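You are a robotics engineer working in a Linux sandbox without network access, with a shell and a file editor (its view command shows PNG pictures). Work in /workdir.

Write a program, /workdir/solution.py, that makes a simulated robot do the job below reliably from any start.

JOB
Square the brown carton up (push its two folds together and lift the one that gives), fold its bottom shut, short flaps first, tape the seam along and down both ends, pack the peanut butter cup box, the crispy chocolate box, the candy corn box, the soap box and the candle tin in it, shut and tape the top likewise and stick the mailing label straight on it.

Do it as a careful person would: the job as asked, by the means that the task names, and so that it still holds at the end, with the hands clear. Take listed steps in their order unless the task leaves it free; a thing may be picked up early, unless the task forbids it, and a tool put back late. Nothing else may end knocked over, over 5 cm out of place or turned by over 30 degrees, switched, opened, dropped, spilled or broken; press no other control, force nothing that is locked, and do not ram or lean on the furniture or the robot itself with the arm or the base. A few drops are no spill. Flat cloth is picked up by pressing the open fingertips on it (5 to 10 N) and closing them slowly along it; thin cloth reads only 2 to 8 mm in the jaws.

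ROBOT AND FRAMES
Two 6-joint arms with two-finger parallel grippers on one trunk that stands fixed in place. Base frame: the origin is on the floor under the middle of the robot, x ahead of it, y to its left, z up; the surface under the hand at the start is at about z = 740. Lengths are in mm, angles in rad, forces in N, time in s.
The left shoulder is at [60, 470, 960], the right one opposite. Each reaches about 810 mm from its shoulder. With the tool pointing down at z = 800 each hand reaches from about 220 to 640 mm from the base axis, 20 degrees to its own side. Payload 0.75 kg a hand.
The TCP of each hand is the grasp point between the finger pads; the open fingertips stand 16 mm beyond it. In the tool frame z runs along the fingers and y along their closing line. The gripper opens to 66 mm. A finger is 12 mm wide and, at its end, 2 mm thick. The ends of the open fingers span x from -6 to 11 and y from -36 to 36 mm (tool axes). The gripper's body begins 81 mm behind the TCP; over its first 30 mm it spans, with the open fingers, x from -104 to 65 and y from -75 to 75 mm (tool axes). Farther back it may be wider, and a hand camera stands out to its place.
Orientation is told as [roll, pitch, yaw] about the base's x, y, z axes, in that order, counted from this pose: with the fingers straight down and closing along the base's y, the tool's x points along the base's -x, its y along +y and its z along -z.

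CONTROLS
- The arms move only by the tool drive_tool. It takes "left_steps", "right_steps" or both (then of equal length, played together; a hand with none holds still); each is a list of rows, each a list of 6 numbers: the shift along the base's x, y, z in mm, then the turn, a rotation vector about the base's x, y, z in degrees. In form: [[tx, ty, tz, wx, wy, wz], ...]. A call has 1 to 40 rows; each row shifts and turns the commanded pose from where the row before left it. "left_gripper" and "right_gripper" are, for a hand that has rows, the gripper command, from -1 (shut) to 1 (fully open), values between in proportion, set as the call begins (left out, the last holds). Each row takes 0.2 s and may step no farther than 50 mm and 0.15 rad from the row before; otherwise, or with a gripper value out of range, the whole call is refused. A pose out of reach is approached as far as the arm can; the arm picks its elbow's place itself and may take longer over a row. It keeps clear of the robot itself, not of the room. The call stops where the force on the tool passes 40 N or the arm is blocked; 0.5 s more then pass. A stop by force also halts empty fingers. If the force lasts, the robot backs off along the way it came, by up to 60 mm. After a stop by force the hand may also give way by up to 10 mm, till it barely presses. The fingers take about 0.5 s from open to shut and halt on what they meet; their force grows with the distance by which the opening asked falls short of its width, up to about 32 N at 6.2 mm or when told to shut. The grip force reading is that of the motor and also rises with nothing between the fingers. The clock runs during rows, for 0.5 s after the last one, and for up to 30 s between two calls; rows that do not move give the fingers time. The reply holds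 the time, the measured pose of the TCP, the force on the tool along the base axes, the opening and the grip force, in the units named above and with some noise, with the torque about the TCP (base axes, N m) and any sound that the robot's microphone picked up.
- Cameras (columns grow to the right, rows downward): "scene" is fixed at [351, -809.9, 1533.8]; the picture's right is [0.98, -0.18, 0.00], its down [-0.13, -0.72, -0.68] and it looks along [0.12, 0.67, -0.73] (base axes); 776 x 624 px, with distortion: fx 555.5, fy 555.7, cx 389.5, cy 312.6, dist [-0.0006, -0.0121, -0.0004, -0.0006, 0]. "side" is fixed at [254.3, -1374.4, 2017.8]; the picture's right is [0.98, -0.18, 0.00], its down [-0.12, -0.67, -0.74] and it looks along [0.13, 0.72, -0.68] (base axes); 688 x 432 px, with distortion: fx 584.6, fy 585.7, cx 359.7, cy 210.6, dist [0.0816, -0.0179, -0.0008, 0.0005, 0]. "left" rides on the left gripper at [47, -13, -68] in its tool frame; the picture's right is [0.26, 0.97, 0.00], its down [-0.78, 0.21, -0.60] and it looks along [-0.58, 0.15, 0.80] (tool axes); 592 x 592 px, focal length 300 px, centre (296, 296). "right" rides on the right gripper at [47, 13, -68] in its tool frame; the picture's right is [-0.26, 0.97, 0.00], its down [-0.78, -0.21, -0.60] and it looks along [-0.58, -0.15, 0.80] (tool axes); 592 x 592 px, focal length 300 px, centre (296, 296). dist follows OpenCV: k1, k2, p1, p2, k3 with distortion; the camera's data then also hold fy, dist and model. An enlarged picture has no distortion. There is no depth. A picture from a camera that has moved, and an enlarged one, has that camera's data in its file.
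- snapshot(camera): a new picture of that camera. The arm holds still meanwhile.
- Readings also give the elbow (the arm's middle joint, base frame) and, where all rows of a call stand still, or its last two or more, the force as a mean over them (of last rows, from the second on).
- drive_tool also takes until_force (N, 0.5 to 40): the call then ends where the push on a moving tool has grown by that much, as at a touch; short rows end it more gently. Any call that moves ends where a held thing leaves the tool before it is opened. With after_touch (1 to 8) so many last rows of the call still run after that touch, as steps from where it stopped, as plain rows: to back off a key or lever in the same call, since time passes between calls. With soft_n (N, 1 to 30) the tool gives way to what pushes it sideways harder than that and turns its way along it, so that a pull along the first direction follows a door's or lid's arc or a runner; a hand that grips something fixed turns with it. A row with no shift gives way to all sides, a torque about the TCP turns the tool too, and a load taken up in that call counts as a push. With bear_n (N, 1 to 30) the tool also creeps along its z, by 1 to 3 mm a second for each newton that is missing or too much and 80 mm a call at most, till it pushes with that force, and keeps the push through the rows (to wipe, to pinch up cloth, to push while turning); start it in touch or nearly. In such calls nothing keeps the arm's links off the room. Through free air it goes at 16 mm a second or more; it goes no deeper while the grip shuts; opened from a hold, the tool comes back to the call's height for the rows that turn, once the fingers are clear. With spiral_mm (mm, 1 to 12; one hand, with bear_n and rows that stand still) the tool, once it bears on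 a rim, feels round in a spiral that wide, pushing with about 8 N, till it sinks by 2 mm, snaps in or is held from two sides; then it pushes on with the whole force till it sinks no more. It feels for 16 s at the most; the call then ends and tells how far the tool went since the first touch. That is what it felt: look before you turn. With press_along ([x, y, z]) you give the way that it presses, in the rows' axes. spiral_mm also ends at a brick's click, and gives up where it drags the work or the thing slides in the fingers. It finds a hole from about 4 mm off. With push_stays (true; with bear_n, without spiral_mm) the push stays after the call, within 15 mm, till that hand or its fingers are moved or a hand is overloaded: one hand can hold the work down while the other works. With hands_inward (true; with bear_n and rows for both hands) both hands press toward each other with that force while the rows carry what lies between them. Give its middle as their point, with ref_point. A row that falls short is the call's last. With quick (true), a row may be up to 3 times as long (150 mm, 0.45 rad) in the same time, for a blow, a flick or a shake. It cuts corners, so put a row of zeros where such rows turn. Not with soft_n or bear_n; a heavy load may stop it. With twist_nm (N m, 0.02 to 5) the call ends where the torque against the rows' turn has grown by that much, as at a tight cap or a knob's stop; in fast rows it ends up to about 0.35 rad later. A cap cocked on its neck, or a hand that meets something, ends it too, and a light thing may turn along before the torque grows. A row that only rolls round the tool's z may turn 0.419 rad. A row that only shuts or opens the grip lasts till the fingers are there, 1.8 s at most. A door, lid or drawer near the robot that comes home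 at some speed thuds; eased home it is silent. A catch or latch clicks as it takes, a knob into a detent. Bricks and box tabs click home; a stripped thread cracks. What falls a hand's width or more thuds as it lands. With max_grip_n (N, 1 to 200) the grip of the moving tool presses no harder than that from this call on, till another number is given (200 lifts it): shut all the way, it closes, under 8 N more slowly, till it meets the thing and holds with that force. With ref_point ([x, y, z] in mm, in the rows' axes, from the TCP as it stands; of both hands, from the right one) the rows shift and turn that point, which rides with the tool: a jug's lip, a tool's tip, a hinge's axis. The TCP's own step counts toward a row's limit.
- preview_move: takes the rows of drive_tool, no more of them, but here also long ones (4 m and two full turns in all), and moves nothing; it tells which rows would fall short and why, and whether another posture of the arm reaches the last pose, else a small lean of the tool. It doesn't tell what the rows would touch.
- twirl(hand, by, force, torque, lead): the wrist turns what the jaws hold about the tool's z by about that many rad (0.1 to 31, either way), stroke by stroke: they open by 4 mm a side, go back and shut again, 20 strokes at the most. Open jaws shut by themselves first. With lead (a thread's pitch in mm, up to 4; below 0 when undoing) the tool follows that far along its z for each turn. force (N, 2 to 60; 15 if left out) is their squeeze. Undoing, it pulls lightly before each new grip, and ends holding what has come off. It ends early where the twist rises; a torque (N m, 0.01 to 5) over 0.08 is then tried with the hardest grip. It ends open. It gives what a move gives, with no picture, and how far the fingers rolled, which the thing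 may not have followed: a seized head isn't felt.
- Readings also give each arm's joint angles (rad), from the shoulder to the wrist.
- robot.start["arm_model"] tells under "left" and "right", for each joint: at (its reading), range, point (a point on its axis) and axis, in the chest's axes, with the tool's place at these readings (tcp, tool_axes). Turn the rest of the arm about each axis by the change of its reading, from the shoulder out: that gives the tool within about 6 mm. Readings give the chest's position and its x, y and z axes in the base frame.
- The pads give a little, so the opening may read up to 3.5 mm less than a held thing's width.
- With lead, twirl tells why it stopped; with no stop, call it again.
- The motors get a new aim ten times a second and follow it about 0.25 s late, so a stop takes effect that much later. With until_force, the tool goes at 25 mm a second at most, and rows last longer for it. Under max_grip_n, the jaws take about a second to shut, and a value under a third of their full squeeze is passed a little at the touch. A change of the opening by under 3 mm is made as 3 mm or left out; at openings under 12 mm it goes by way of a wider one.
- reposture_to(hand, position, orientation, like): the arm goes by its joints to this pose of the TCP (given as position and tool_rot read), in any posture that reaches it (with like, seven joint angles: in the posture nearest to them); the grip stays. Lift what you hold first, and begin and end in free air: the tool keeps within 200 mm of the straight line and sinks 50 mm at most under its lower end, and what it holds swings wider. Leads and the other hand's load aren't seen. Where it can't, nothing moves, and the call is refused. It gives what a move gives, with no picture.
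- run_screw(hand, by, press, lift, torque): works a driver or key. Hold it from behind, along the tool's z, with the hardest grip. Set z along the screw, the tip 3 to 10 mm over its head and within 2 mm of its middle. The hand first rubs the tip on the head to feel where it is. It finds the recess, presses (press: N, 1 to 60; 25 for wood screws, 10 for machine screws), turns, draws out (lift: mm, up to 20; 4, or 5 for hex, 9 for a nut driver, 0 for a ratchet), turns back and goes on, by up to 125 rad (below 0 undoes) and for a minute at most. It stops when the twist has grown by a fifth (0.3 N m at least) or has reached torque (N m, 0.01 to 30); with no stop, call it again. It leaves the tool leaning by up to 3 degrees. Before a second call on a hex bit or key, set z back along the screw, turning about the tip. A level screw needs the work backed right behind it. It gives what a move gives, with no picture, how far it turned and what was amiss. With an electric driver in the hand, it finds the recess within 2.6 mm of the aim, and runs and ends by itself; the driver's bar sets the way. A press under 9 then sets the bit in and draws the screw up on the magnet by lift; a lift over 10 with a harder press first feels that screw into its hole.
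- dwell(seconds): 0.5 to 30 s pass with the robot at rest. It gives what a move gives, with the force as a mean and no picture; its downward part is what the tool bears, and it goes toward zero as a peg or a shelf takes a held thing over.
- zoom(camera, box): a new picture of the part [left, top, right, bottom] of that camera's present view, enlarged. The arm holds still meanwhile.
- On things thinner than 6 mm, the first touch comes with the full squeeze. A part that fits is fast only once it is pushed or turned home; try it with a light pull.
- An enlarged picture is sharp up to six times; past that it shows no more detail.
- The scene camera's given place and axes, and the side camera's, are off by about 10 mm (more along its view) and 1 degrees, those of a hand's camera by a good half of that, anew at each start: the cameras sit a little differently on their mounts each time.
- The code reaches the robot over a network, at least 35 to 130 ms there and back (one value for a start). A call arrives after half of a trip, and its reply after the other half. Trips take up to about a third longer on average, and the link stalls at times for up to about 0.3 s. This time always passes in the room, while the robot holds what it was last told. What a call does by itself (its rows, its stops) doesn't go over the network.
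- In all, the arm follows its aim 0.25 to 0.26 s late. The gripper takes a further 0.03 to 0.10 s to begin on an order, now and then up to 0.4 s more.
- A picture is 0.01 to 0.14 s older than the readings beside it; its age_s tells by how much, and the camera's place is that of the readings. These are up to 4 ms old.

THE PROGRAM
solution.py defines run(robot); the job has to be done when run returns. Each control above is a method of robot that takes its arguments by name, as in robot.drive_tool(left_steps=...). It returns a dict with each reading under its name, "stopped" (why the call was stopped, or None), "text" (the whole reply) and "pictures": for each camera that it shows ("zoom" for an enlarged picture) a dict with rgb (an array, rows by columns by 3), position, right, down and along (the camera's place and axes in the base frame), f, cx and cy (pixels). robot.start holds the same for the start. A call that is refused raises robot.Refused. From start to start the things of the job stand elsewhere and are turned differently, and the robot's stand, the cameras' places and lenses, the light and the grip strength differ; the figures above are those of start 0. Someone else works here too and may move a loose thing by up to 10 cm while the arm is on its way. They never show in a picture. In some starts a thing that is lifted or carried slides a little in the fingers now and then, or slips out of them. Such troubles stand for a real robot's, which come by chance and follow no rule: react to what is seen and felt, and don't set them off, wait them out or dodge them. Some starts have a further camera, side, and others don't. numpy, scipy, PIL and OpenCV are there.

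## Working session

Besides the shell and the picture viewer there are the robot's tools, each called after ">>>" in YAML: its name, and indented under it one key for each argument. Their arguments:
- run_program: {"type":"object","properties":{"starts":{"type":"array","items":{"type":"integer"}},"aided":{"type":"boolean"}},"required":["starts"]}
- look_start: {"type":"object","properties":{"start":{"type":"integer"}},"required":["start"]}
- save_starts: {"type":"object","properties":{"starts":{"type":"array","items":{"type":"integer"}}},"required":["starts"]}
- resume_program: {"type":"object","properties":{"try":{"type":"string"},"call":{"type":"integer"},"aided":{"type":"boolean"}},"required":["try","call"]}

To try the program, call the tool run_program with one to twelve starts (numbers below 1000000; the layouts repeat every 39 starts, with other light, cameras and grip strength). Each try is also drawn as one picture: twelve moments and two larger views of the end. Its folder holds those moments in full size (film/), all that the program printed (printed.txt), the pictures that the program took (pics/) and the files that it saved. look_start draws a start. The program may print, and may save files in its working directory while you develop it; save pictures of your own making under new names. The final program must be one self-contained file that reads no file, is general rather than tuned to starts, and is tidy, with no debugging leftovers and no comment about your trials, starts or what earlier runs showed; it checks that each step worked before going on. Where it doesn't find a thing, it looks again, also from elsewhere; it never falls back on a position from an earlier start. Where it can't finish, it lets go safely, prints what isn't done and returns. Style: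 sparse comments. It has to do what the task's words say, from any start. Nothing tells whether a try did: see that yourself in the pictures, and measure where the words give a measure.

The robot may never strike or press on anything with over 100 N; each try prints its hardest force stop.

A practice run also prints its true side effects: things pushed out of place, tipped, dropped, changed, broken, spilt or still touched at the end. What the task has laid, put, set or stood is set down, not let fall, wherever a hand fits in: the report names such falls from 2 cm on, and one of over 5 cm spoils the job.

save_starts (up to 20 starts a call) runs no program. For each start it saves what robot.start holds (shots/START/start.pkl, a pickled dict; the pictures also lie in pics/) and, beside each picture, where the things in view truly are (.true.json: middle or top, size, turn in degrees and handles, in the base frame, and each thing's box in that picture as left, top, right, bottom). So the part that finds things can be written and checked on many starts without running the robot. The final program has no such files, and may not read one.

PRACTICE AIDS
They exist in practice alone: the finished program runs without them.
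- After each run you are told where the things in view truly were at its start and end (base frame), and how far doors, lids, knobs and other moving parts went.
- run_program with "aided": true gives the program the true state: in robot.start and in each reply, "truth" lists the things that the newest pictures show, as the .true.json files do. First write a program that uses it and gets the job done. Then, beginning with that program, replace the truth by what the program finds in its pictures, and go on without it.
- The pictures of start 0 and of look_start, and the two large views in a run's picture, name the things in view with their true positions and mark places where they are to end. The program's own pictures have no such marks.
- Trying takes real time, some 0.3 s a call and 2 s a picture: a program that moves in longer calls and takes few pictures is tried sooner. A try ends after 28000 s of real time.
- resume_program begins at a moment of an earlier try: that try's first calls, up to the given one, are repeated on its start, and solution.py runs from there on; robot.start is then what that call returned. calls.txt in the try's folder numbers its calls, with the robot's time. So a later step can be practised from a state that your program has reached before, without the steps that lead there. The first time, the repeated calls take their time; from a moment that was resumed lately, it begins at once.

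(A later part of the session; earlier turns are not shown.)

View /workdir/v/m0.png

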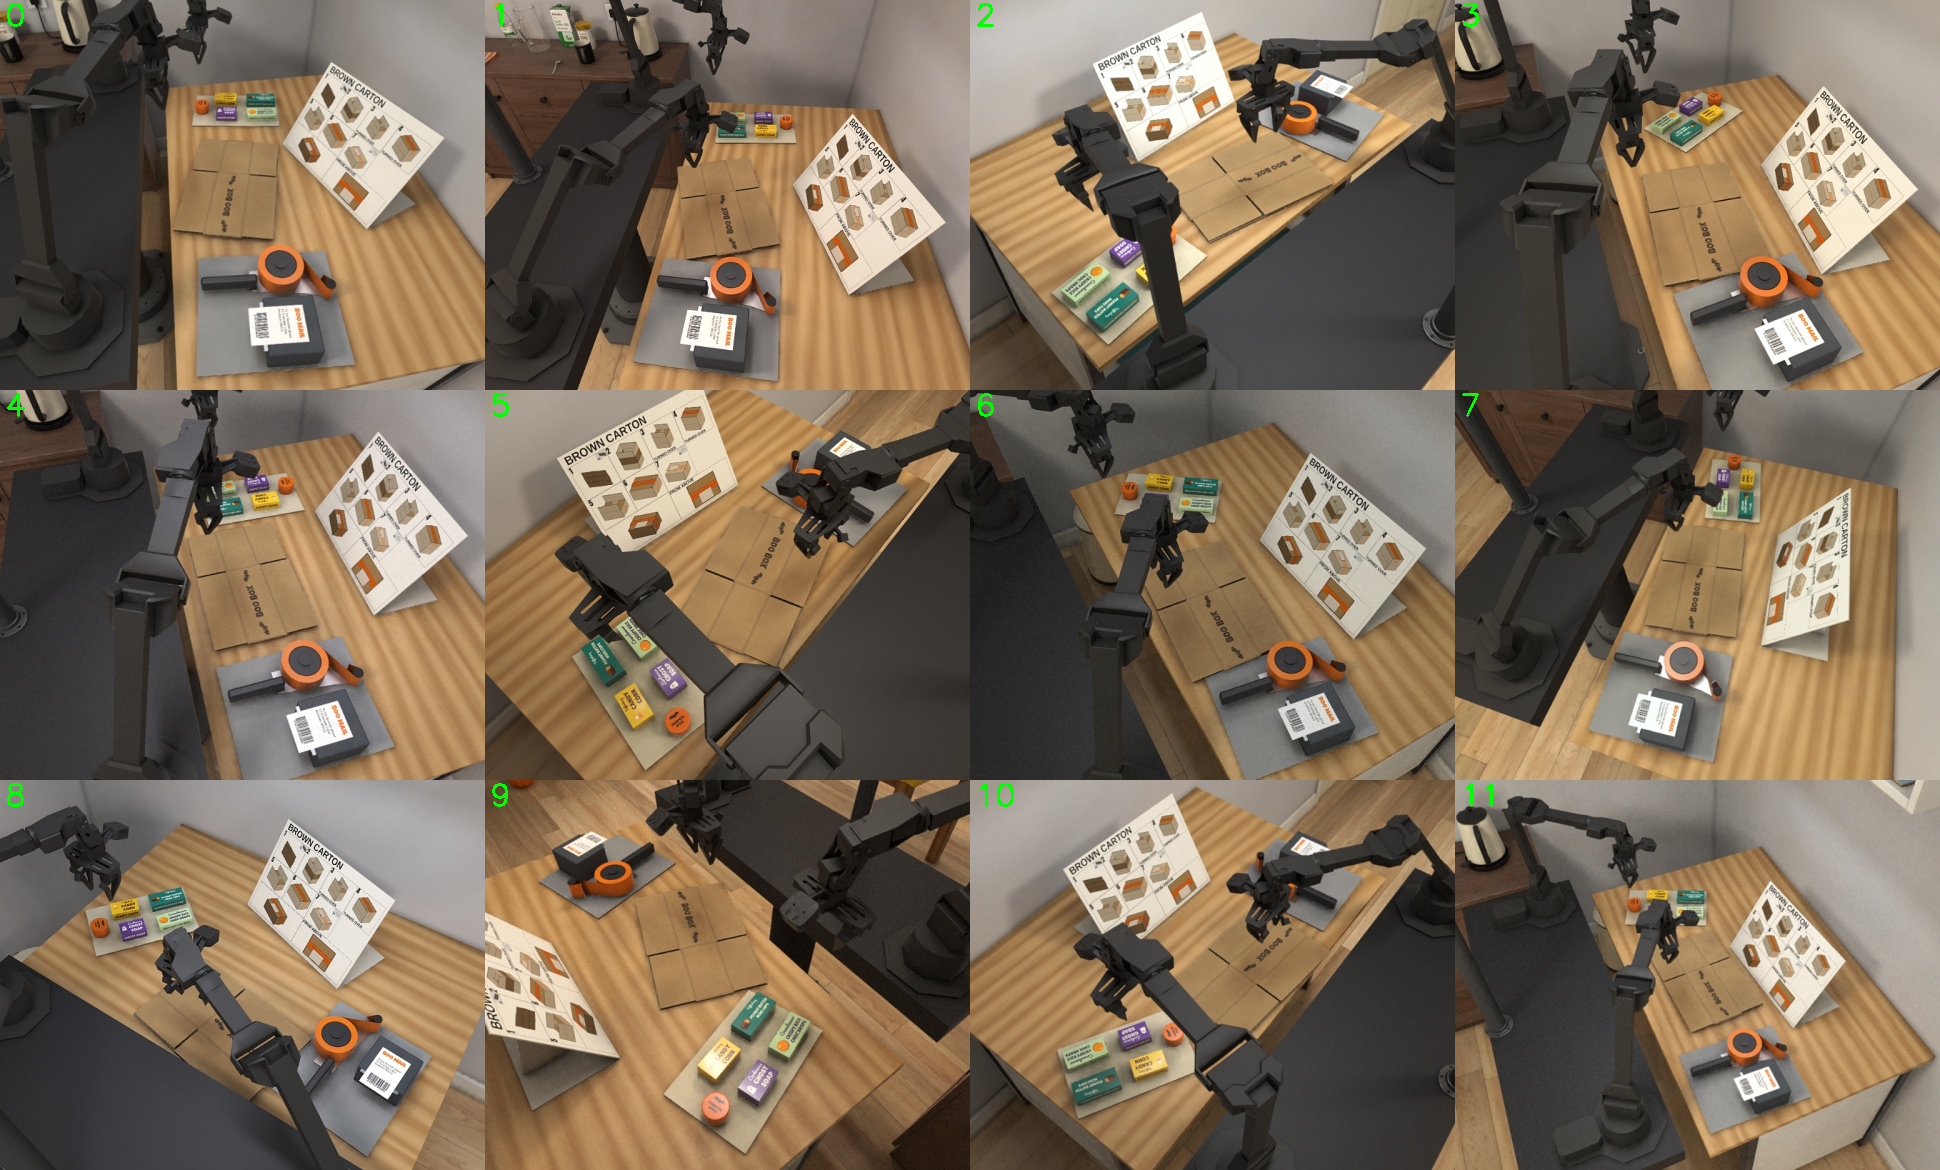

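View /workdir/v/m1.png

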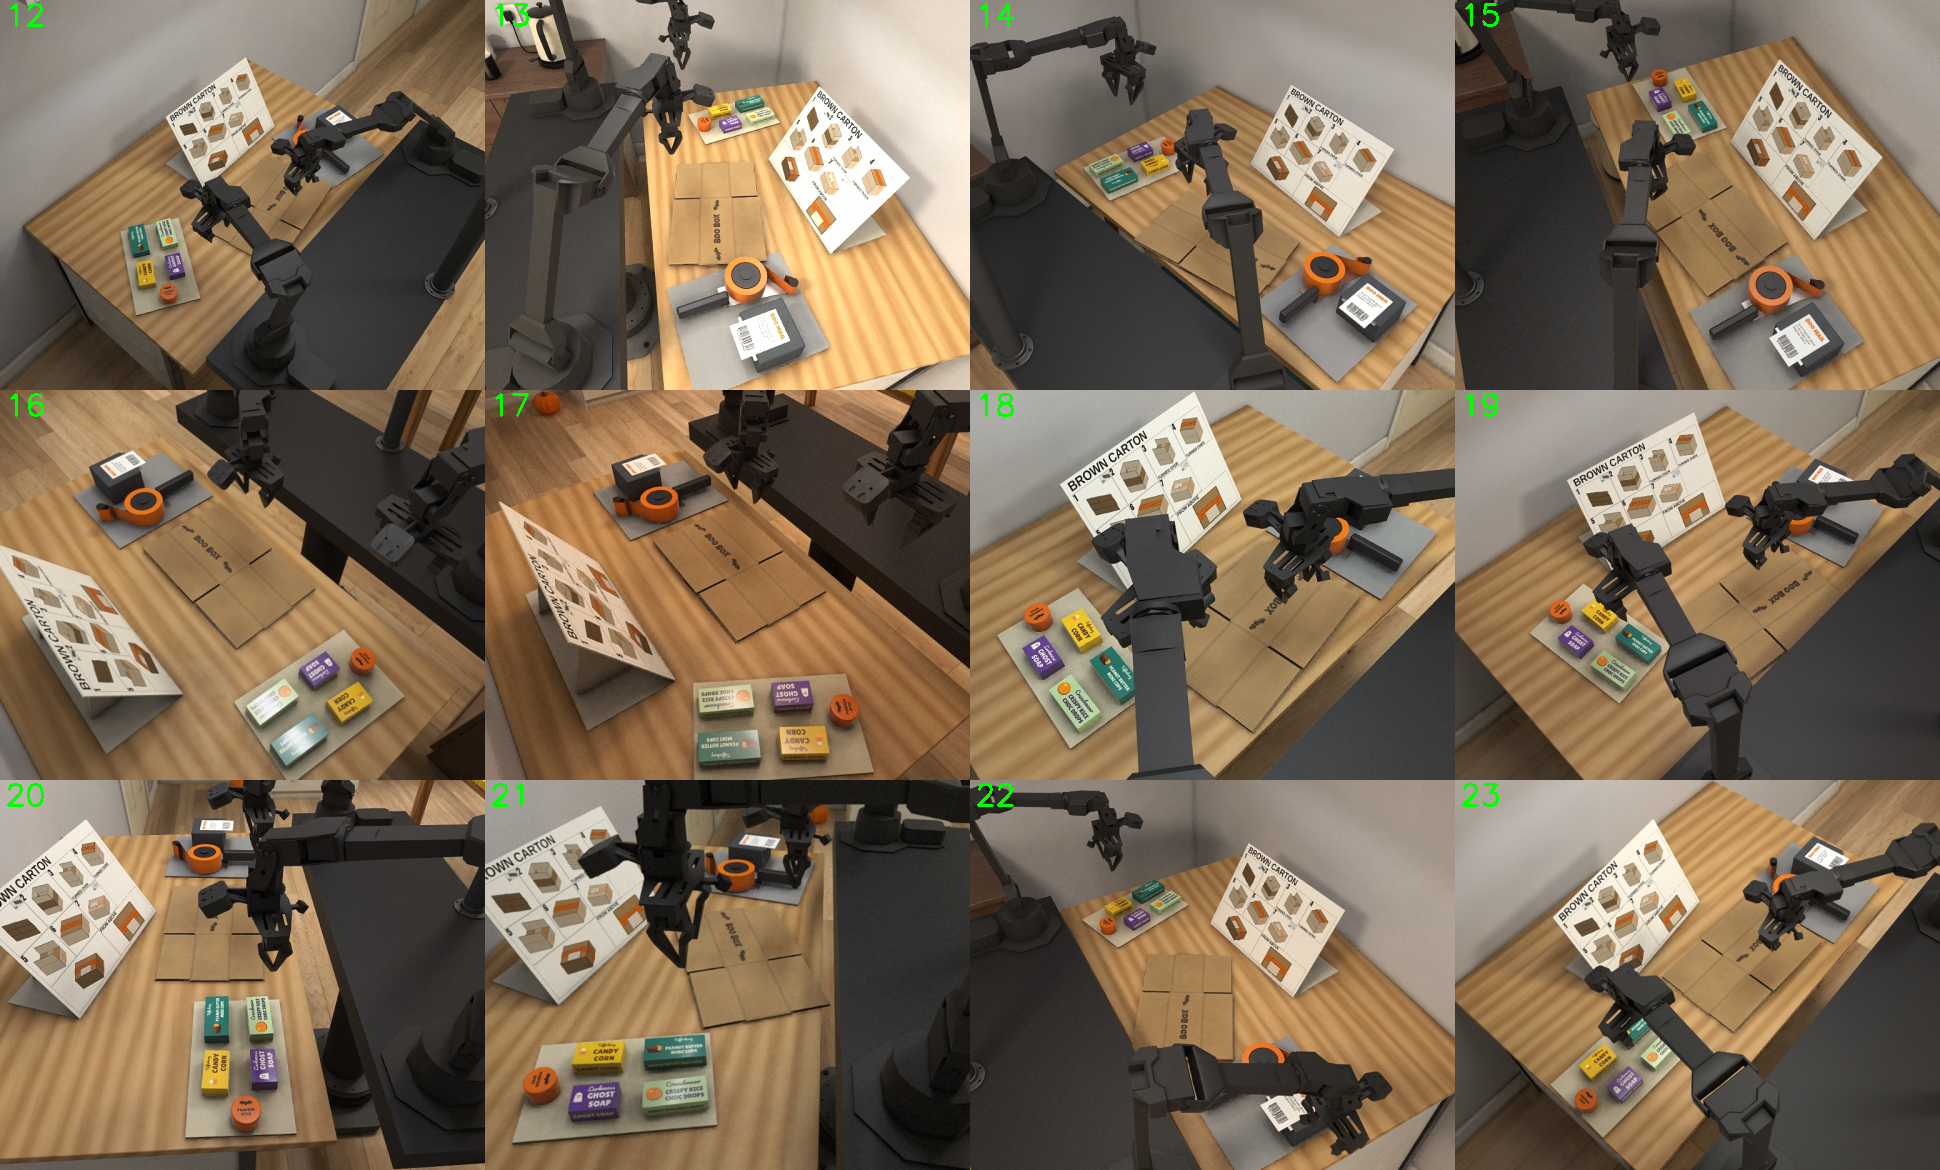

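View /workdir/v/m2.png

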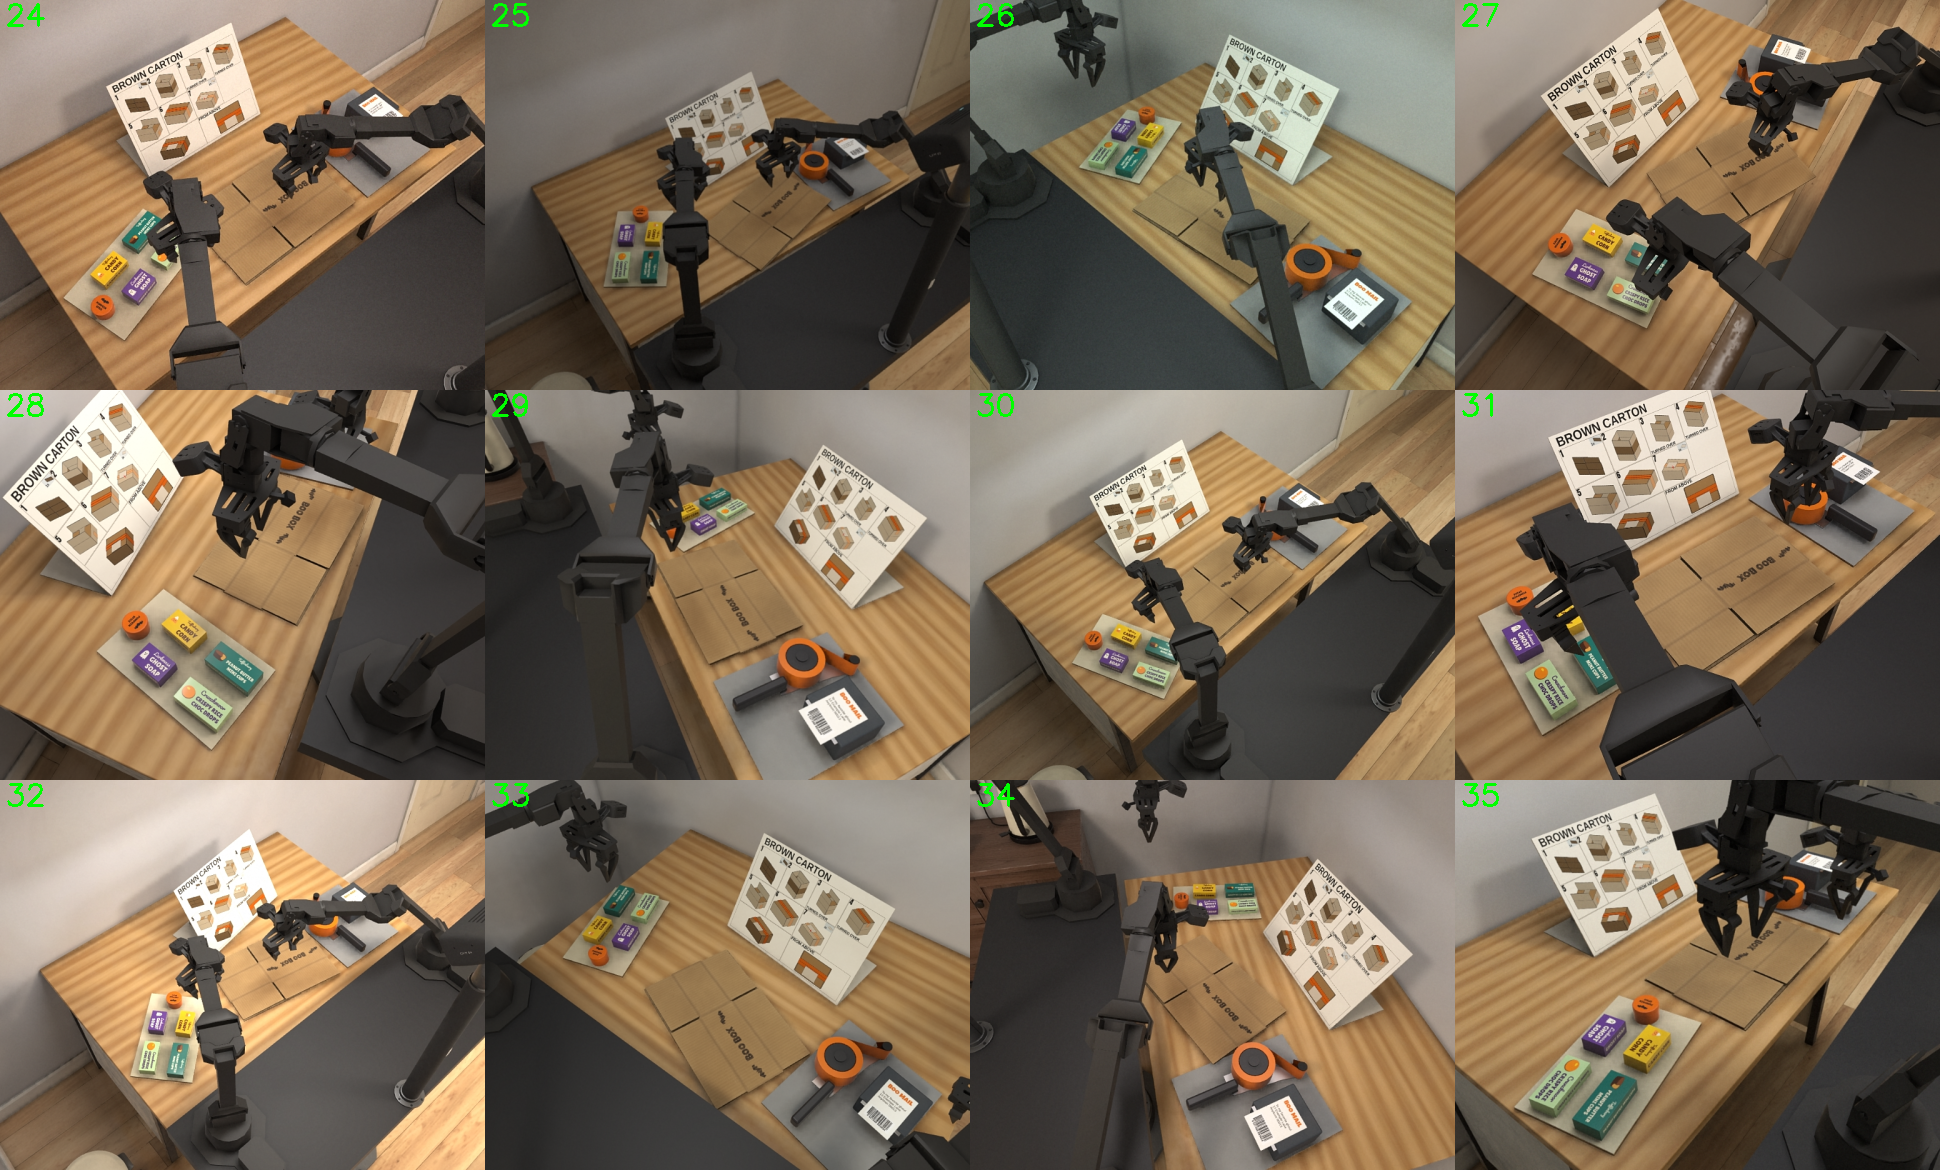

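```bash
cd /workdir; cat > /tmp/a.py <<'E'
import json,pickle,numpy as np,cv2
for s in [16,17,24,29,30]:
    th={}
    for c in ['scene','left','right','side']:
        try: d=json.load(open(f'shots/{s}/pics/000_{c}.true.json'))
        except: continue
        for t in d['things']: th[t['name']]=t
    if s==16 or s==24:
        for n,t in th.items():
            t.pop('box',None); print(t)
    print(s,len(th))
for s in range(40):
    th={}
    for c in ['scene','left','right','side']:
        try: d=json.load(open(f'shots/{s}/pics/000_{c}.true.json'))
        except: continue
        for t in d['things']: th[t['name']]=t
    for n in ['black tape gun','label feeder','tool board','brown carton front top flap']:
        if n in th: print(s,n,{k:v for k,v in th[n].items() if k not in('box','name')})
E
python3 /tmp/a.py | cut -c1-260 | head -90
cat > solution.py <<'E'
import numpy as np
def run(robot):
    r=robot.start
    print([ (t['name']) for t in r.get('truth',[])] if isinstance(r.get('truth'),list) else r.get('truth'))
    print([x for x in dir(robot)])
    z=robot.zoom(camera='right',box=[240,290,530,530])
    print(z['text'])
    z=robot.zoom(camera='scene',box=[300,380,570,600])
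    r=robot.drive_tool(right_steps=[[5,-20,-5,0,0,0]]*20)
    print(r['text'])
    print(r.keys(), r['pictures'].keys())
    r=robot.snapshot(camera='right')
    print(r['text'])
    print(r['truth'])
E
```

```text
{'name': 'brown carton', 'centre': [439.0, 75.0, 742.0], 'size': [240.0, 101.0, 4.0], 'yaw': -90.0, 'tilt': 0, 'foot_top_z': [740.0, 743.0]}
{'name': 'peanut butter cup box', 'centre': [611.0, 437.0, 760.0], 'size': [110.0, 52.0, 28.0], 'yaw': -6.0, 'tilt': 0, 'foot_top_z': [746.0, 774.0]}
{'name': 'brown carton inside', 'top': [394.0, 75.0, 828.0], 'size': [228.0, 158.0], 'yaw': -90.0}
{'name': 'crispy chocolate box', 'centre': [601.0, 345.0, 759.0], 'size': [105.0, 50.0, 26.0], 'yaw': -4.0, 'tilt': 0, 'foot_top_z': [746.0, 772.0]}
{'name': 'candy corn box', 'centre': [477.0, 452.0, 761.0], 'size': [85.0, 50.0, 30.0], 'yaw': -9.0, 'tilt': 0, 'foot_top_z': [746.0, 776.0]}
{'name': 'soap box', 'centre': [472.0, 359.0, 761.0], 'size': [75.0, 50.0, 30.0], 'yaw': -6.0, 'tilt': 0, 'foot_top_z': [746.0, 776.0]}
{'name': 'candle tin', 'centre': [384.0, 408.0, 764.0], 'size': [54.0, 54.0, 36.0], 'yaw': -96.0, 'tilt': 0, 'foot_top_z': [746.0, 782.0]}
{'name': 'mailing label', 'centre': [464.0, -469.0, 821.0], 'size': [76.0, 114.0, 0.0], 'yaw': -90.0, 'tilt': 0, 'foot_top_z': [820.0, 822.0]}
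{'name': 'brown carton back bottom flap', 'centre': [345.0, -95.0, 752.0], 'handles': [[310.0, -134.0, 752.0]], 'moves': 'turns', 'axis': [0.0, -1.0, 0.0], 'pivot': [388.0, -95.0, 752.0], 'now': 0.0, 'shut_open': [90.0, 0.0]}
{'name': 'brown carton front bottom flap', 'centre': [345.0, 75.0, 742.0], 'handles': [[310.0, 114.0, 742.0]], 'moves': 'turns', 'axis': [0.0, 1.0, 0.0], 'pivot': [388.0, 75.0, 742.0], 'now': 0.0, 'shut_open': [90.0, 0.0]}
{'name': 'brown carton left bottom flap', 'centre': [349.0, 110.0, 749.0], 'handles': [[314.0, 83.0, 750.0]], 'moves': 'turns', 'axis': [0.0, -1.0, 0.03], 'pivot': [392.0, 110.0, 749.0], 'now': 0.0, 'shut_open': [90.0, 0.0]}
{'name': 'brown carton back wall', 'centre': [439.0, -95.0, 752.0], 'moves': 'turns', 'axis': [-1.0, 0.0, 0.0], 'pivot': [439.0, -215.0, 750.0], 'now': 178.0, 'shut_open': [90.0, 0.0]}
{'name': 'brown carton right bottom flap', 'centre': [349.0, -130.0, 745.0], 'handles': [[314.0, -103.0, 744.0]], 'moves': 'turns', 'axis': [0.0, 1.0, -0.03], 'pivot': [392.0, -130.0, 745.0], 'now': -0.0, 'shut_open': [90.0, 0.0]}
{'name': 'brown carton left wall', 'centre': [439.0, 110.0, 749.0], 'moves': 'turns', 'axis': [-1.0, 0.0, 0.0], 'pivot': [439.0, 25.0, 750.0], 'now': 2.0, 'shut_open': [90.0, 0.0]}
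{'name': 'brown carton right wall', 'centre': [439.0, -130.0, 745.0], 'moves': 'turns', 'axis': [-1.0, 0.0, 0.0], 'pivot': [439.0, -45.0, 743.0], 'now': 2.0, 'shut_open': [90.0, 0.0]}
{'name': 'brown carton back top flap', 'centre': [533.0, -95.0, 752.0], 'handles': [[568.0, -95.0, 752.0]], 'moves': 'turns', 'axis': [0.0, 1.0, 0.0], 'pivot': [490.0, -95.0, 752.0], 'now': 0.0, 'shut_open': [90.0, 0.0]}
16 16
17 16
{'name': 'brown carton', 'centre': [439.0, 75.0, 742.0], 'size': [240.0, 101.0, 4.0], 'yaw': -90.0, 'tilt': 0, 'foot_top_z': [740.0, 743.0]}
{'name': 'peanut butter cup box', 'centre': [592.0, 317.0, 760.0], 'size': [110.0, 52.0, 28.0], 'yaw': -72.0, 'tilt': 0, 'foot_top_z': [746.0, 774.0]}
{'name': 'brown carton inside', 'top': [394.0, 75.0, 828.0], 'size': [228.0, 158.0], 'yaw': -90.0}
{'name': 'crispy chocolate box', 'centre': [504.0, 288.0, 759.0], 'size': [105.0, 50.0, 26.0], 'yaw': -70.0, 'tilt': 0, 'foot_top_z': [746.0, 772.0]}
{'name': 'candy corn box', 'centre': [550.0, 445.0, 761.0], 'size': [85.0, 50.0, 30.0], 'yaw': -75.0, 'tilt': 0, 'foot_top_z': [746.0, 776.0]}
{'name': 'soap box', 'centre': [463.0, 412.0, 761.0], 'size': [75.0, 50.0, 30.0], 'yaw': -72.0, 'tilt': 0, 'foot_top_z': [746.0, 776.0]}
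{'name': 'candle tin', 'centre': [471.0, 512.0, 764.0], 'size': [54.0, 54.0, 36.0], 'yaw': -162.0, 'tilt': 0, 'foot_top_z': [746.0, 782.0]}
{'name': 'mailing label', 'centre': [464.0, -469.0, 821.0], 'size': [76.0, 114.0, 0.0], 'yaw': -90.0, 'tilt': 0, 'foot_top_z': [820.0, 822.0]}
{'name': 'brown carton back bottom flap', 'centre': [345.0, -95.0, 752.0], 'handles': [[310.0, -134.0, 752.0]], 'moves': 'turns', 'axis': [0.0, -1.0, 0.0], 'pivot': [388.0, -95.0, 752.0], 'now': 0.0, 'shut_open': [90.0, 0.0]}
{'name': 'brown carton front bottom flap', 'centre': [345.0, 75.0, 742.0], 'handles': [[310.0, 114.0, 742.0]], 'moves': 'turns', 'axis': [0.0, 1.0, 0.0], 'pivot': [388.0, 75.0, 742.0], 'now': 0.0, 'shut_open': [90.0, 0.0]}
{'name': 'brown carton back wall', 'centre': [439.0, -95.0, 752.0], 'moves': 'turns', 'axis': [-1.0, 0.0, 0.0], 'pivot': [439.0, -215.0, 750.0], 'now': 178.0, 'shut_open': [90.0, 0.0]}
{'name': 'brown carton left bottom flap', 'centre': [349.0, 110.0, 749.0], 'handles': [[314.0, 83.0, 750.0]], 'moves': 'turns', 'axis': [0.0, -1.0, 0.03], 'pivot': [392.0, 110.0, 749.0], 'now': 0.0, 'shut_open': [90.0, 0.0]}
{'name': 'brown carton left wall', 'centre': [439.0, 110.0, 749.0], 'moves': 'turns', 'axis': [-1.0, 0.0, 0.0], 'pivot': [439.0, 25.0, 750.0], 'now': 2.0, 'shut_open': [90.0, 0.0]}
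{'name': 'brown carton back top flap', 'centre': [533.0, -95.0, 752.0], 'handles': [[568.0, -95.0, 752.0]], 'moves': 'turns', 'axis': [0.0, 1.0, 0.0], 'pivot': [490.0, -95.0, 752.0], 'now': 0.0, 'shut_open': [90.0, 0.0]}
{'name': 'brown carton front top flap', 'centre': [533.0, 75.0, 742.0], 'handles': [[568.0, 75.0, 742.0]], 'moves': 'turns', 'axis': [0.0, -1.0, 0.0], 'pivot': [490.0, 75.0, 742.0], 'now': 0.0, 'shut_open': [90.0, 0.0]}
{'name': 'brown carton right top flap', 'centre': [529.0, -130.0, 745.0], 'handles': [[564.0, -130.0, 745.0]], 'moves': 'turns', 'axis': [0.0, -1.0, 0.03], 'pivot': [486.0, -130.0, 745.0], 'now': -0.0, 'shut_open': [90.0, 0.0]}
24 16
29 16
30 16
5 brown carton front top flap {'centre': [463.0, 189.0, 742.0], 'handles': [[497.0, 198.0, 742.0]], 'moves': 'turns', 'axis': [0.26, -0.97, 0.0], 'pivot': [422.0, 178.0, 742.0], 'now': 0.0, 'shut_open': [90.0, 0.0]}
7 brown carton front top flap {'centre': [502.0, 63.0, 742.0], 'handles': [[536.0, 68.0, 742.0]], 'moves': 'turns', 'axis': [0.15, -0.99, 0.0], 'pivot': [459.0, 56.0, 742.0], 'now': 0.0, 'shut_open': [90.0, 0.0]}
8 brown carton front top flap {'centre': [454.0, 82.0, 742.0], 'handles': [[488.0, 76.0, 742.0]], 'moves': 'turns', 'axis': [-0.19, -0.98, 0.0], 'pivot': [412.0, 90.0, 742.0], 'now': 0.0, 'shut_open': [90.0, 0.0]}
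9 brown carton front top flap {'centre': [529.0, 62.0, 742.0], 'handles': [[561.0, 51.0, 742.0]], 'moves': 'turns', 'axis': [-0.34, -0.94, 0.0], 'pivot': [488.0, 77.0, 742.0], 'now': 0.0, 'shut_open': [90.0, 0.0]}
10 brown carton front top flap {'centre': [494.0, 44.0, 742.0], 'handles': [[529.0, 41.0, 742.0]], 'moves': 'turns', 'axis': [-0.09, -1.0, 0.0], 'pivot': [451.0, 48.0, 742.0], 'now': 0.0, 'shut_open': [90.0, 0.0]}
12 brown carton front top flap {'centre': [469.0, 131.0, 742.0], 'handles': [[504.0, 136.0, 742.0]], 'moves': 'turns', 'axis': [0.14, -0.99, 0.0], 'pivot': [427.0, 125.0, 742.0], 'now': 0.0, 'shut_open': [90.0, 0.0]}
14 brown carton front top flap {'centre': [480.0, 65.0, 742.0], 'handles': [[514.0, 71.0, 742.0]], 'moves': 'turns', 'axis': [0.16, -0.99, 0.0], 'pivot': [437.0, 58.0, 742.0], 'now': 0.0, 'shut_open': [90.0, 0.0]}
17 brown carton front top flap {'centre': [483.0, 75.0, 742.0], 'handles': [[518.0, 75.0, 742.0]], 'moves': 'turns', 'axis': [0.0, -1.0, 0.0], 'pivot': [440.0, 75.0, 742.0], 'now': 0.0, 'shut_open': [90.0, 0.0]}
19 brown carton front top flap {'centre': [432.0, 99.0, 742.0], 'handles': [[466.0, 95.0, 742.0]], 'moves': 'turns', 'axis': [-0.13, -0.99, 0.0], 'pivot': [389.0, 105.0, 742.0], 'now': 0.0, 'shut_open': [90.0, 0.0]}
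21 brown carton front top flap {'centre': [438.0, 179.0, 742.0], 'handles': [[470.0, 193.0, 742.0]], 'moves': 'turns', 'axis': [0.4, -0.92, 0.0], 'pivot': [398.0, 162.0, 742.0], 'now': 0.0, 'shut_open': [90.0, 0.0]}
22 black tape gun {'centre': [425.0, -286.0, 775.0], 'size': [307.0, 125.0, 58.0], 'yaw': 1.0, 'tilt': 0, 'foot_top_z': [746.0, 804.0], 'handles': [[331.0, -304.0, 775.0]]}
22 label feeder {'centre': [459.0, -428.0, 783.0], 'size': [120.0, 118.0, 75.0], 'yaw': -89.0, 'tilt': 0, 'foot_top_z': [746.0, 821.0]}
22 tool board {'centre': [427.0, -354.0, 743.0], 'size': [280.0, 330.0, 6.0], 'yaw': -89.0, 'tilt': 0, 'foot_top_z': [740.0, 746.0]}
23 brown carton front top flap {'centre': [559.0, 42.0, 742.0], 'handles': [[593.0, 41.0, 742.0]], 'moves': 'turns', 'axis': [-0.03, -1.0, 0.0], 'pivot': [515.0, 44.0, 742.0], 'now': 0.0, 'shut_open': [90.0, 0.0]}
24 brown carton front top flap {'centre': [533.0, 75.0, 742.0], 'handles': [[568.0, 75.0, 742.0]], 'moves': 'turns', 'axis': [0.0, -1.0, 0.0], 'pivot': [490.0, 75.0, 742.0], 'now': 0.0, 'shut_open': [90.0, 0.0]}
25 brown carton front top flap {'centre': [482.0, 59.0, 742.0], 'handles': [[516.0, 67.0, 742.0]], 'moves': 'turns', 'axis': [0.23, -0.97, 0.0], 'pivot': [440.0, 49.0, 742.0], 'now': 0.1, 'shut_open': [90.0, 0.0]}
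30 brown carton front top flap {'centre': [533.0, 75.0, 742.0], 'handles': [[568.0, 75.0, 742.0]], 'moves': 'turns', 'axis': [0.0, -1.0, 0.0], 'pivot': [490.0, 75.0, 742.0], 'now': 0.0, 'shut_open': [90.0, 0.0]}
31 brown carton front top flap {'centre': [535.0, 104.0, 742.0], 'handles': [[569.0, 101.0, 742.0]], 'moves': 'turns', 'axis': [-0.1, -1.0, 0.0], 'pivot': [492.0, 108.0, 742.0], 'now': 0.0, 'shut_open': [90.0, 0.0]}
33 black tape gun {'centre': [421.0, -321.0, 775.0], 'size': [307.0, 125.0, 58.0], 'yaw': -11.0, 'tilt': 0, 'foot_top_z': [746.0, 804.0], 'handles': [[326.0, -321.0, 775.0]]}
33 label feeder {'centre': [426.0, -467.0, 783.0], 'size': [120.0, 118.0, 75.0], 'yaw': -101.0, 'tilt': 0, 'foot_top_z': [746.0, 821.0]}
33 tool board {'centre': [409.0, -389.0, 743.0], 'size': [280.0, 330.0, 6.0], 'yaw': -101.0, 'tilt': 0, 'foot_top_z': [740.0, 746.0]}
34 brown carton front top flap {'centre': [449.0, 189.0, 742.0], 'handles': [[481.0, 203.0, 742.0]], 'moves': 'turns', 'axis': [0.41, -0.91, 0.0], 'pivot': [410.0, 171.0, 742.0], 'now': 0.1, 'shut_open': [90.0, 0.0]}
36 black tape gun {'centre': [407.0, -177.0, 775.0], 'size': [307.0, 125.0, 58.0], 'yaw': 0.0, 'tilt': 0, 'foot_top_z': [746.0, 804.0], 'handles': [[314.0, -194.0, 775.0]]}
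```

>>> run_program:
  starts: [0]
  aided: true

```text
start 0: the program ran to its end; ended at 5 s after 4 calls; force stops 0; side effects: none; picture: runs/003_start0/film.png
truly, at the start (base frame, mm): brown carton middle [468.0, 21.0, 742.0], turned -106.0 degrees; peanut butter cup box middle [618.0, 353.0, 760.0], turned -10.0 degrees; brown carton inside top [425.0, 34.0, 828.0], turned -106.0 degrees; crispy chocolate box middle [603.0, 262.0, 759.0], turned -8.0 degrees; candy corn box middle [485.0, 376.0, 761.0], turned -13.0 degrees; soap box middle [474.0, 284.0, 761.0], turned -10.0 degrees; candle tin middle [389.0, 337.0, 764.0], turned -100.0 degrees; mailing label middle [465.0, -544.0, 821.0], turned -96.0 degrees; treat board middle [517.0, 325.0, 743.0], turned -100.0 degrees; brown carton back bottom flap middle [330.0, -115.0, 752.0], turned to 0.0 degrees (shut 90.0, open 0.0); brown carton left bottom flap middle [391.0, 80.0, 749.0], turned to 0.0 degrees (shut 90.0, open 0.0); brown carton right bottom flap middle [324.0, -150.0, 745.0], turned to -0.0 degrees (shut 90.0, open 0.0); brown carton front bottom flap middle [378.0, 48.0, 742.0], turned to 0.0 degrees (shut 90.0, open 0.0); brown carton back wall middle [420.0, -142.0, 752.0], turned to 178.0 degrees (shut 90.0, open 0.0); brown carton left wall middle [477.0, 55.0, 749.0], turned to 2.0 degrees (shut 90.0, open 0.0); brown carton right wall middle [410.0, -176.0, 745.0], turned to 2.0 degrees (shut 90.0, open 0.0)
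truly, at the end (base frame, mm): brown carton middle [468.0, 21.0, 742.0], turned -106.0 degrees; peanut butter cup box middle [618.0, 353.0, 760.0], turned -10.0 degrees; brown carton inside top [425.0, 34.0, 828.0], turned -106.0 degrees; crispy chocolate box middle [603.0, 262.0, 759.0], turned -8.0 degrees; candy corn box middle [485.0, 376.0, 761.0], turned -13.0 degrees; soap box middle [474.0, 284.0, 761.0], turned -10.0 degrees; candle tin middle [389.0, 337.0, 764.0], turned -100.0 degrees; mailing label middle [465.0, -544.0, 821.0], turned -96.0 degrees; label feeder middle [491.0, -546.0, 783.0], turned -96.0 degrees; black tape gun middle [473.0, -402.0, 775.0], turned -6.0 degrees; tool board middle [468.0, -470.0, 743.0], turned -96.0 degrees; treat board middle [517.0, 325.0, 743.0], turned -100.0 degrees; brown carton left bottom flap middle [391.0, 80.0, 749.0], turned to 0.0 degrees (shut 90.0, open 0.0); brown carton left wall middle [477.0, 55.0, 749.0], turned to 2.0 degrees (shut 90.0, open 0.0); brown carton front bottom flap middle [378.0, 48.0, 742.0], turned to 0.0 degrees (shut 90.0, open 0.0); brown carton right top flap middle [497.0, -201.0, 745.0], turned to -0.0 degrees (shut 90.0, open 0.0)
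truly, parts that move: brown carton back bottom flap turns from 90 (shut) to 0 (open) degrees: 0 at the start, 0 to 0 on the way, 0 at the end; brown carton left bottom flap turns from 90 (shut) to 0 (open) degrees: 0 at the start, 0 to 0 on the way, 0 at the end; brown carton right bottom flap turns from 90 (shut) to 0 (open) degrees: -0 at the start, -0 to -0 on the way, -0 at the end; brown carton front bottom flap turns from 90 (shut) to 0 (open) degrees: 0 at the start, 0 to 0 on the way, 0 at the end; brown carton back wall turns from 90 (shut) to 0 (open) degrees: 178 at the start, 178 to 178 on the way, 178 at the end; brown carton left wall turns from 90 (shut) to 0 (open) degrees: 2 at the start, 2 to 2 on the way, 2 at the end; brown carton right wall turns from 90 (shut) to 0 (open) degrees: 2 at the start, 2 to 2 on the way, 2 at the end; brown carton right top flap turns from 90 (shut) to 0 (open) degrees: -0 at the start, -0 to -0 on the way, -0 at the end
106.0, 'tilt': 0, 'foot_top_z': [740.0, 743.0]}, {'name': 'peanut butter cup box', 'centre': [618.0, 353.0, 760.0], 'size': [110.0, 52.0, 28.0], 'yaw': -10.0, 'tilt': 0, 'foot_top_z': [746.0, 774.0]}, {'name': 'brown carton inside', 'top': [425.0, 34.0, 828.0], 'size': [228.0, 158.0], 'yaw': -106.0}, {'name': 'crispy chocolate box', 'centre': [603.0, 262.0, 759.0], 'size': [105.0, 50.0, 26.0], 'yaw': -8.0, 'tilt': 0, 'foot_top_z': [746.0, 772.0]}, {'name': 'candy corn box', 'centre': [485.0, 376.0, 761.0], 'size': [85.0, 50.0, 30.0], 'yaw': -13.0, 'tilt': 0, 'foot_top_z': [746.0, 776.0]}, {'name': 'soap box', 'centre': [474.0, 284.0, 761.0], 'size': [75.0, 50.0, 30.0], 'yaw': -10.0, 'tilt': 0, 'foot_top_z': [746.0, 776.0]}, {'name': 'candle tin', 'centre': [389.0, 337.0, 764.0], 'size': [54.0, 54.0, 36.0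], 'yaw': -100.0, 'tilt': 0, 'foot_top_z': [746.0, 782.0]}, {'name': 'mailing label', 'centre': [465.0, -544.0, 821.0], 'size': [76.0, 114.0, 0.0], 'yaw': -96.0, 'tilt': 0, 'foot_top_z': [820.0, 822.0]}, {'name': 'label feeder', 'centre': [491.0, -546.0, 783.0], 'size': [120.0, 118.0, 75.0], 'yaw': -96.0, 'tilt': 0, 'foot_top_z': [746.0, 821.0]}, {'name': 'black tape gun', 'centre': [473.0, -402.0, 775.0], 'size': [307.0, 125.0, 58.0], 'yaw': -6.0, 'tilt': 0, 'foot_top_z': [746.0, 804.0], 'handles': [[379.0, -409.0, 775.0]]}, {'name': 'tool board', 'centre': [468.0, -470.0, 743.0], 'size': [280.0, 330.0, 6.0], 'yaw': -96.0, 'tilt': 0, 'foot_top_z': [740.0, 746.0]}, {'name': 'treat board', 'centre': [517.0, 325.0, 743.0], 'size': [200.0, 320.0, 6.0], 'yaw': -100.0, 'tilt': 0, 'foot_top_z': [740.0, 746.0]}, {'name': 'brown carton left bottom flap', 'centre': [391.0, 80.0, 749.0], 'handles': [[350.0, 64.0, 750.0]], 'moves': 'turns', 'axis': [-0.28, -0.96, 0.03], 'pivot': [433.0, 68.0, 749.0], 'now': 0.0, 'shut_open': [90.0, 0.0]}, {'name': 'brown carton left wall', 'centre': [477.0, 55.0, 749.0], 'moves': 'turns', 'axis': [-0.96, 0.28, 0.0], 'pivot': [454.0, -26.0, 750.0], 'now': 2.0, 'shut_open': [90.0, 0.0]}, {'name': 'brown carton front bottom flap', 'centre': [378.0, 48.0, 742.0], 'handles': [[355.0, 95.0, 742.0]], 'moves': 'turns', 'axis': [0.28, 0.96, 0.0], 'pivot': [419.0, 36.0, 742.0], 'now': 0.0, 'shut_open': [90.0, 0.0]}, {'name': 'brown carton right top flap', 'centre': [497.0, -201.0, 745.0], 'handles': [[530.0, -210.0, 745.0]], 'moves': 'turns', 'axis': [-0.28, -0.96, 0.03], 'pivot': [455.0, -188.0, 745.0], 'now': -0.0, 'shut_open': [90.0, 0.0]}]
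```

```bash
cd /workdir; ls -R runs/003_start0 | head -50; cat runs/003_start0/printed.txt | cut -c1-400 | head -50; cat runs/003_start0/calls.txt | cut -c1-300
```

```text
runs/003_start0:
calls.txt
film
film.png
pics
printed.txt
solution.py

runs/003_start0/film:
00_0s.png
01_0s.png
02_0s.png
03_0s.png
04_0s.png
05_0s.png
06_5s.png
07_5s.png
08_5s.png
09_5s.png
10_5s.png
11_5s.png

runs/003_start0/pics:
000_left.json
000_left.png
000_right.json
000_right.png
000_scene.json
000_scene.png
000_side.json
000_side.png
001_zoom.json
001_zoom.png
002_zoom.json
002_zoom.png
004_right.json
004_right.png
['brown carton', 'peanut butter cup box', 'brown carton inside', 'crispy chocolate box', 'candy corn box', 'soap box', 'candle tin', 'mailing label', 'treat board', 'brown carton back bottom flap', 'brown carton left bottom flap', 'brown carton right bottom flap', 'brown carton front bottom flap', 'brown carton back wall', 'brown carton left wall', 'brown carton right wall']
['Refused', '__class__', '__delattr__', '__dict__', '__dir__', '__doc__', '__eq__', '__firstlineno__', '__format__', '__ge__', '__getattr__', '__getattribute__', '__getstate__', '__gt__', '__hash__', '__init__', '__init_subclass__', '__le__', '__lt__', '__module__', '__ne__', '__new__', '__reduce__', '__reduce_ex__', '__repr__', '__setattr__', '__sizeof__', '__static_attributes__', '__str__', '__s
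2.04 times; it has an f, cx and cy of its own
time: 4.9
left_position: [395.0, 320.6, 977.9]
left_tool_rot: [0.005, 0.014, -0.002]
left_force: [0.7, -0.1, -0.6]
left_ft_torque: [0.07, -0.03, 0.02]
left_opening: 66.1
left_grip_force: 0.0
left_joint angles: [0.419, 0.07, 0.0, 1.763, 0.0, 1.325, 0.417]
left_elbow: [133.2, 436.9, 1255.1]
right_position: [379.9, -458.3, 969.5]
right_tool_rot: [0.002, 0.007, 0.004]
right_force: [1.0, 0.0, 1.1]
right_ft_torque: [-0.01, 0.11, 0.01]
right_opening: 66.1
right_grip_force: 0.0
right_joint angles: [0.037, -0.075, 0.0, 1.967, 0.002, 1.258, 0.031]
right_elbow: [97.1, -469.0, 1264.0]
right joints allow a turn about the tool's z of: [2.967, -2.967]
chest position: [0.2, 0.1, 960.1]
chest axes: [[1.0, 0.0, 0.0], [0.0, 1.0, 0.0], [0.0, 0.0, 1.0]]
dict_keys(['stopped', 'text', 'time', 'left_position', 'left_tool_rot', 'left_force', 'left_ft_torque', 'left_opening', 'left_grip_force', 'left_joint angles', 'left_elbow', 'right_position', 'right_tool_rot', 'right_force', 'right_ft_torque', 'right_opening', 'right_grip_force', 'right_joint angles', 'right_elbow', "right joints allow a turn about the tool's z of", 'chest position', 'chest axes',
taken
[{'name': 'brown carton', 'centre': [468.0, 21.0, 742.0], 'size': [240.0, 101.0, 4.0], 'yaw': -106.0, 'tilt': 0, 'foot_top_z': [740.0, 743.0]}, {'name': 'peanut butter cup box', 'centre': [618.0, 353.0, 760.0], 'size': [110.0, 52.0, 28.0], 'yaw': -10.0, 'tilt': 0, 'foot_top_z': [746.0, 774.0]}, {'name': 'brown carton inside', 'top': [425.0, 34.0, 828.0], 'size': [228.0, 158.0], 'yaw': -106.0}, {'n
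1 0.1 s zoom
2 0.2 s zoom
3 4.9 s drive_tool
4 5.0 s snapshot
```

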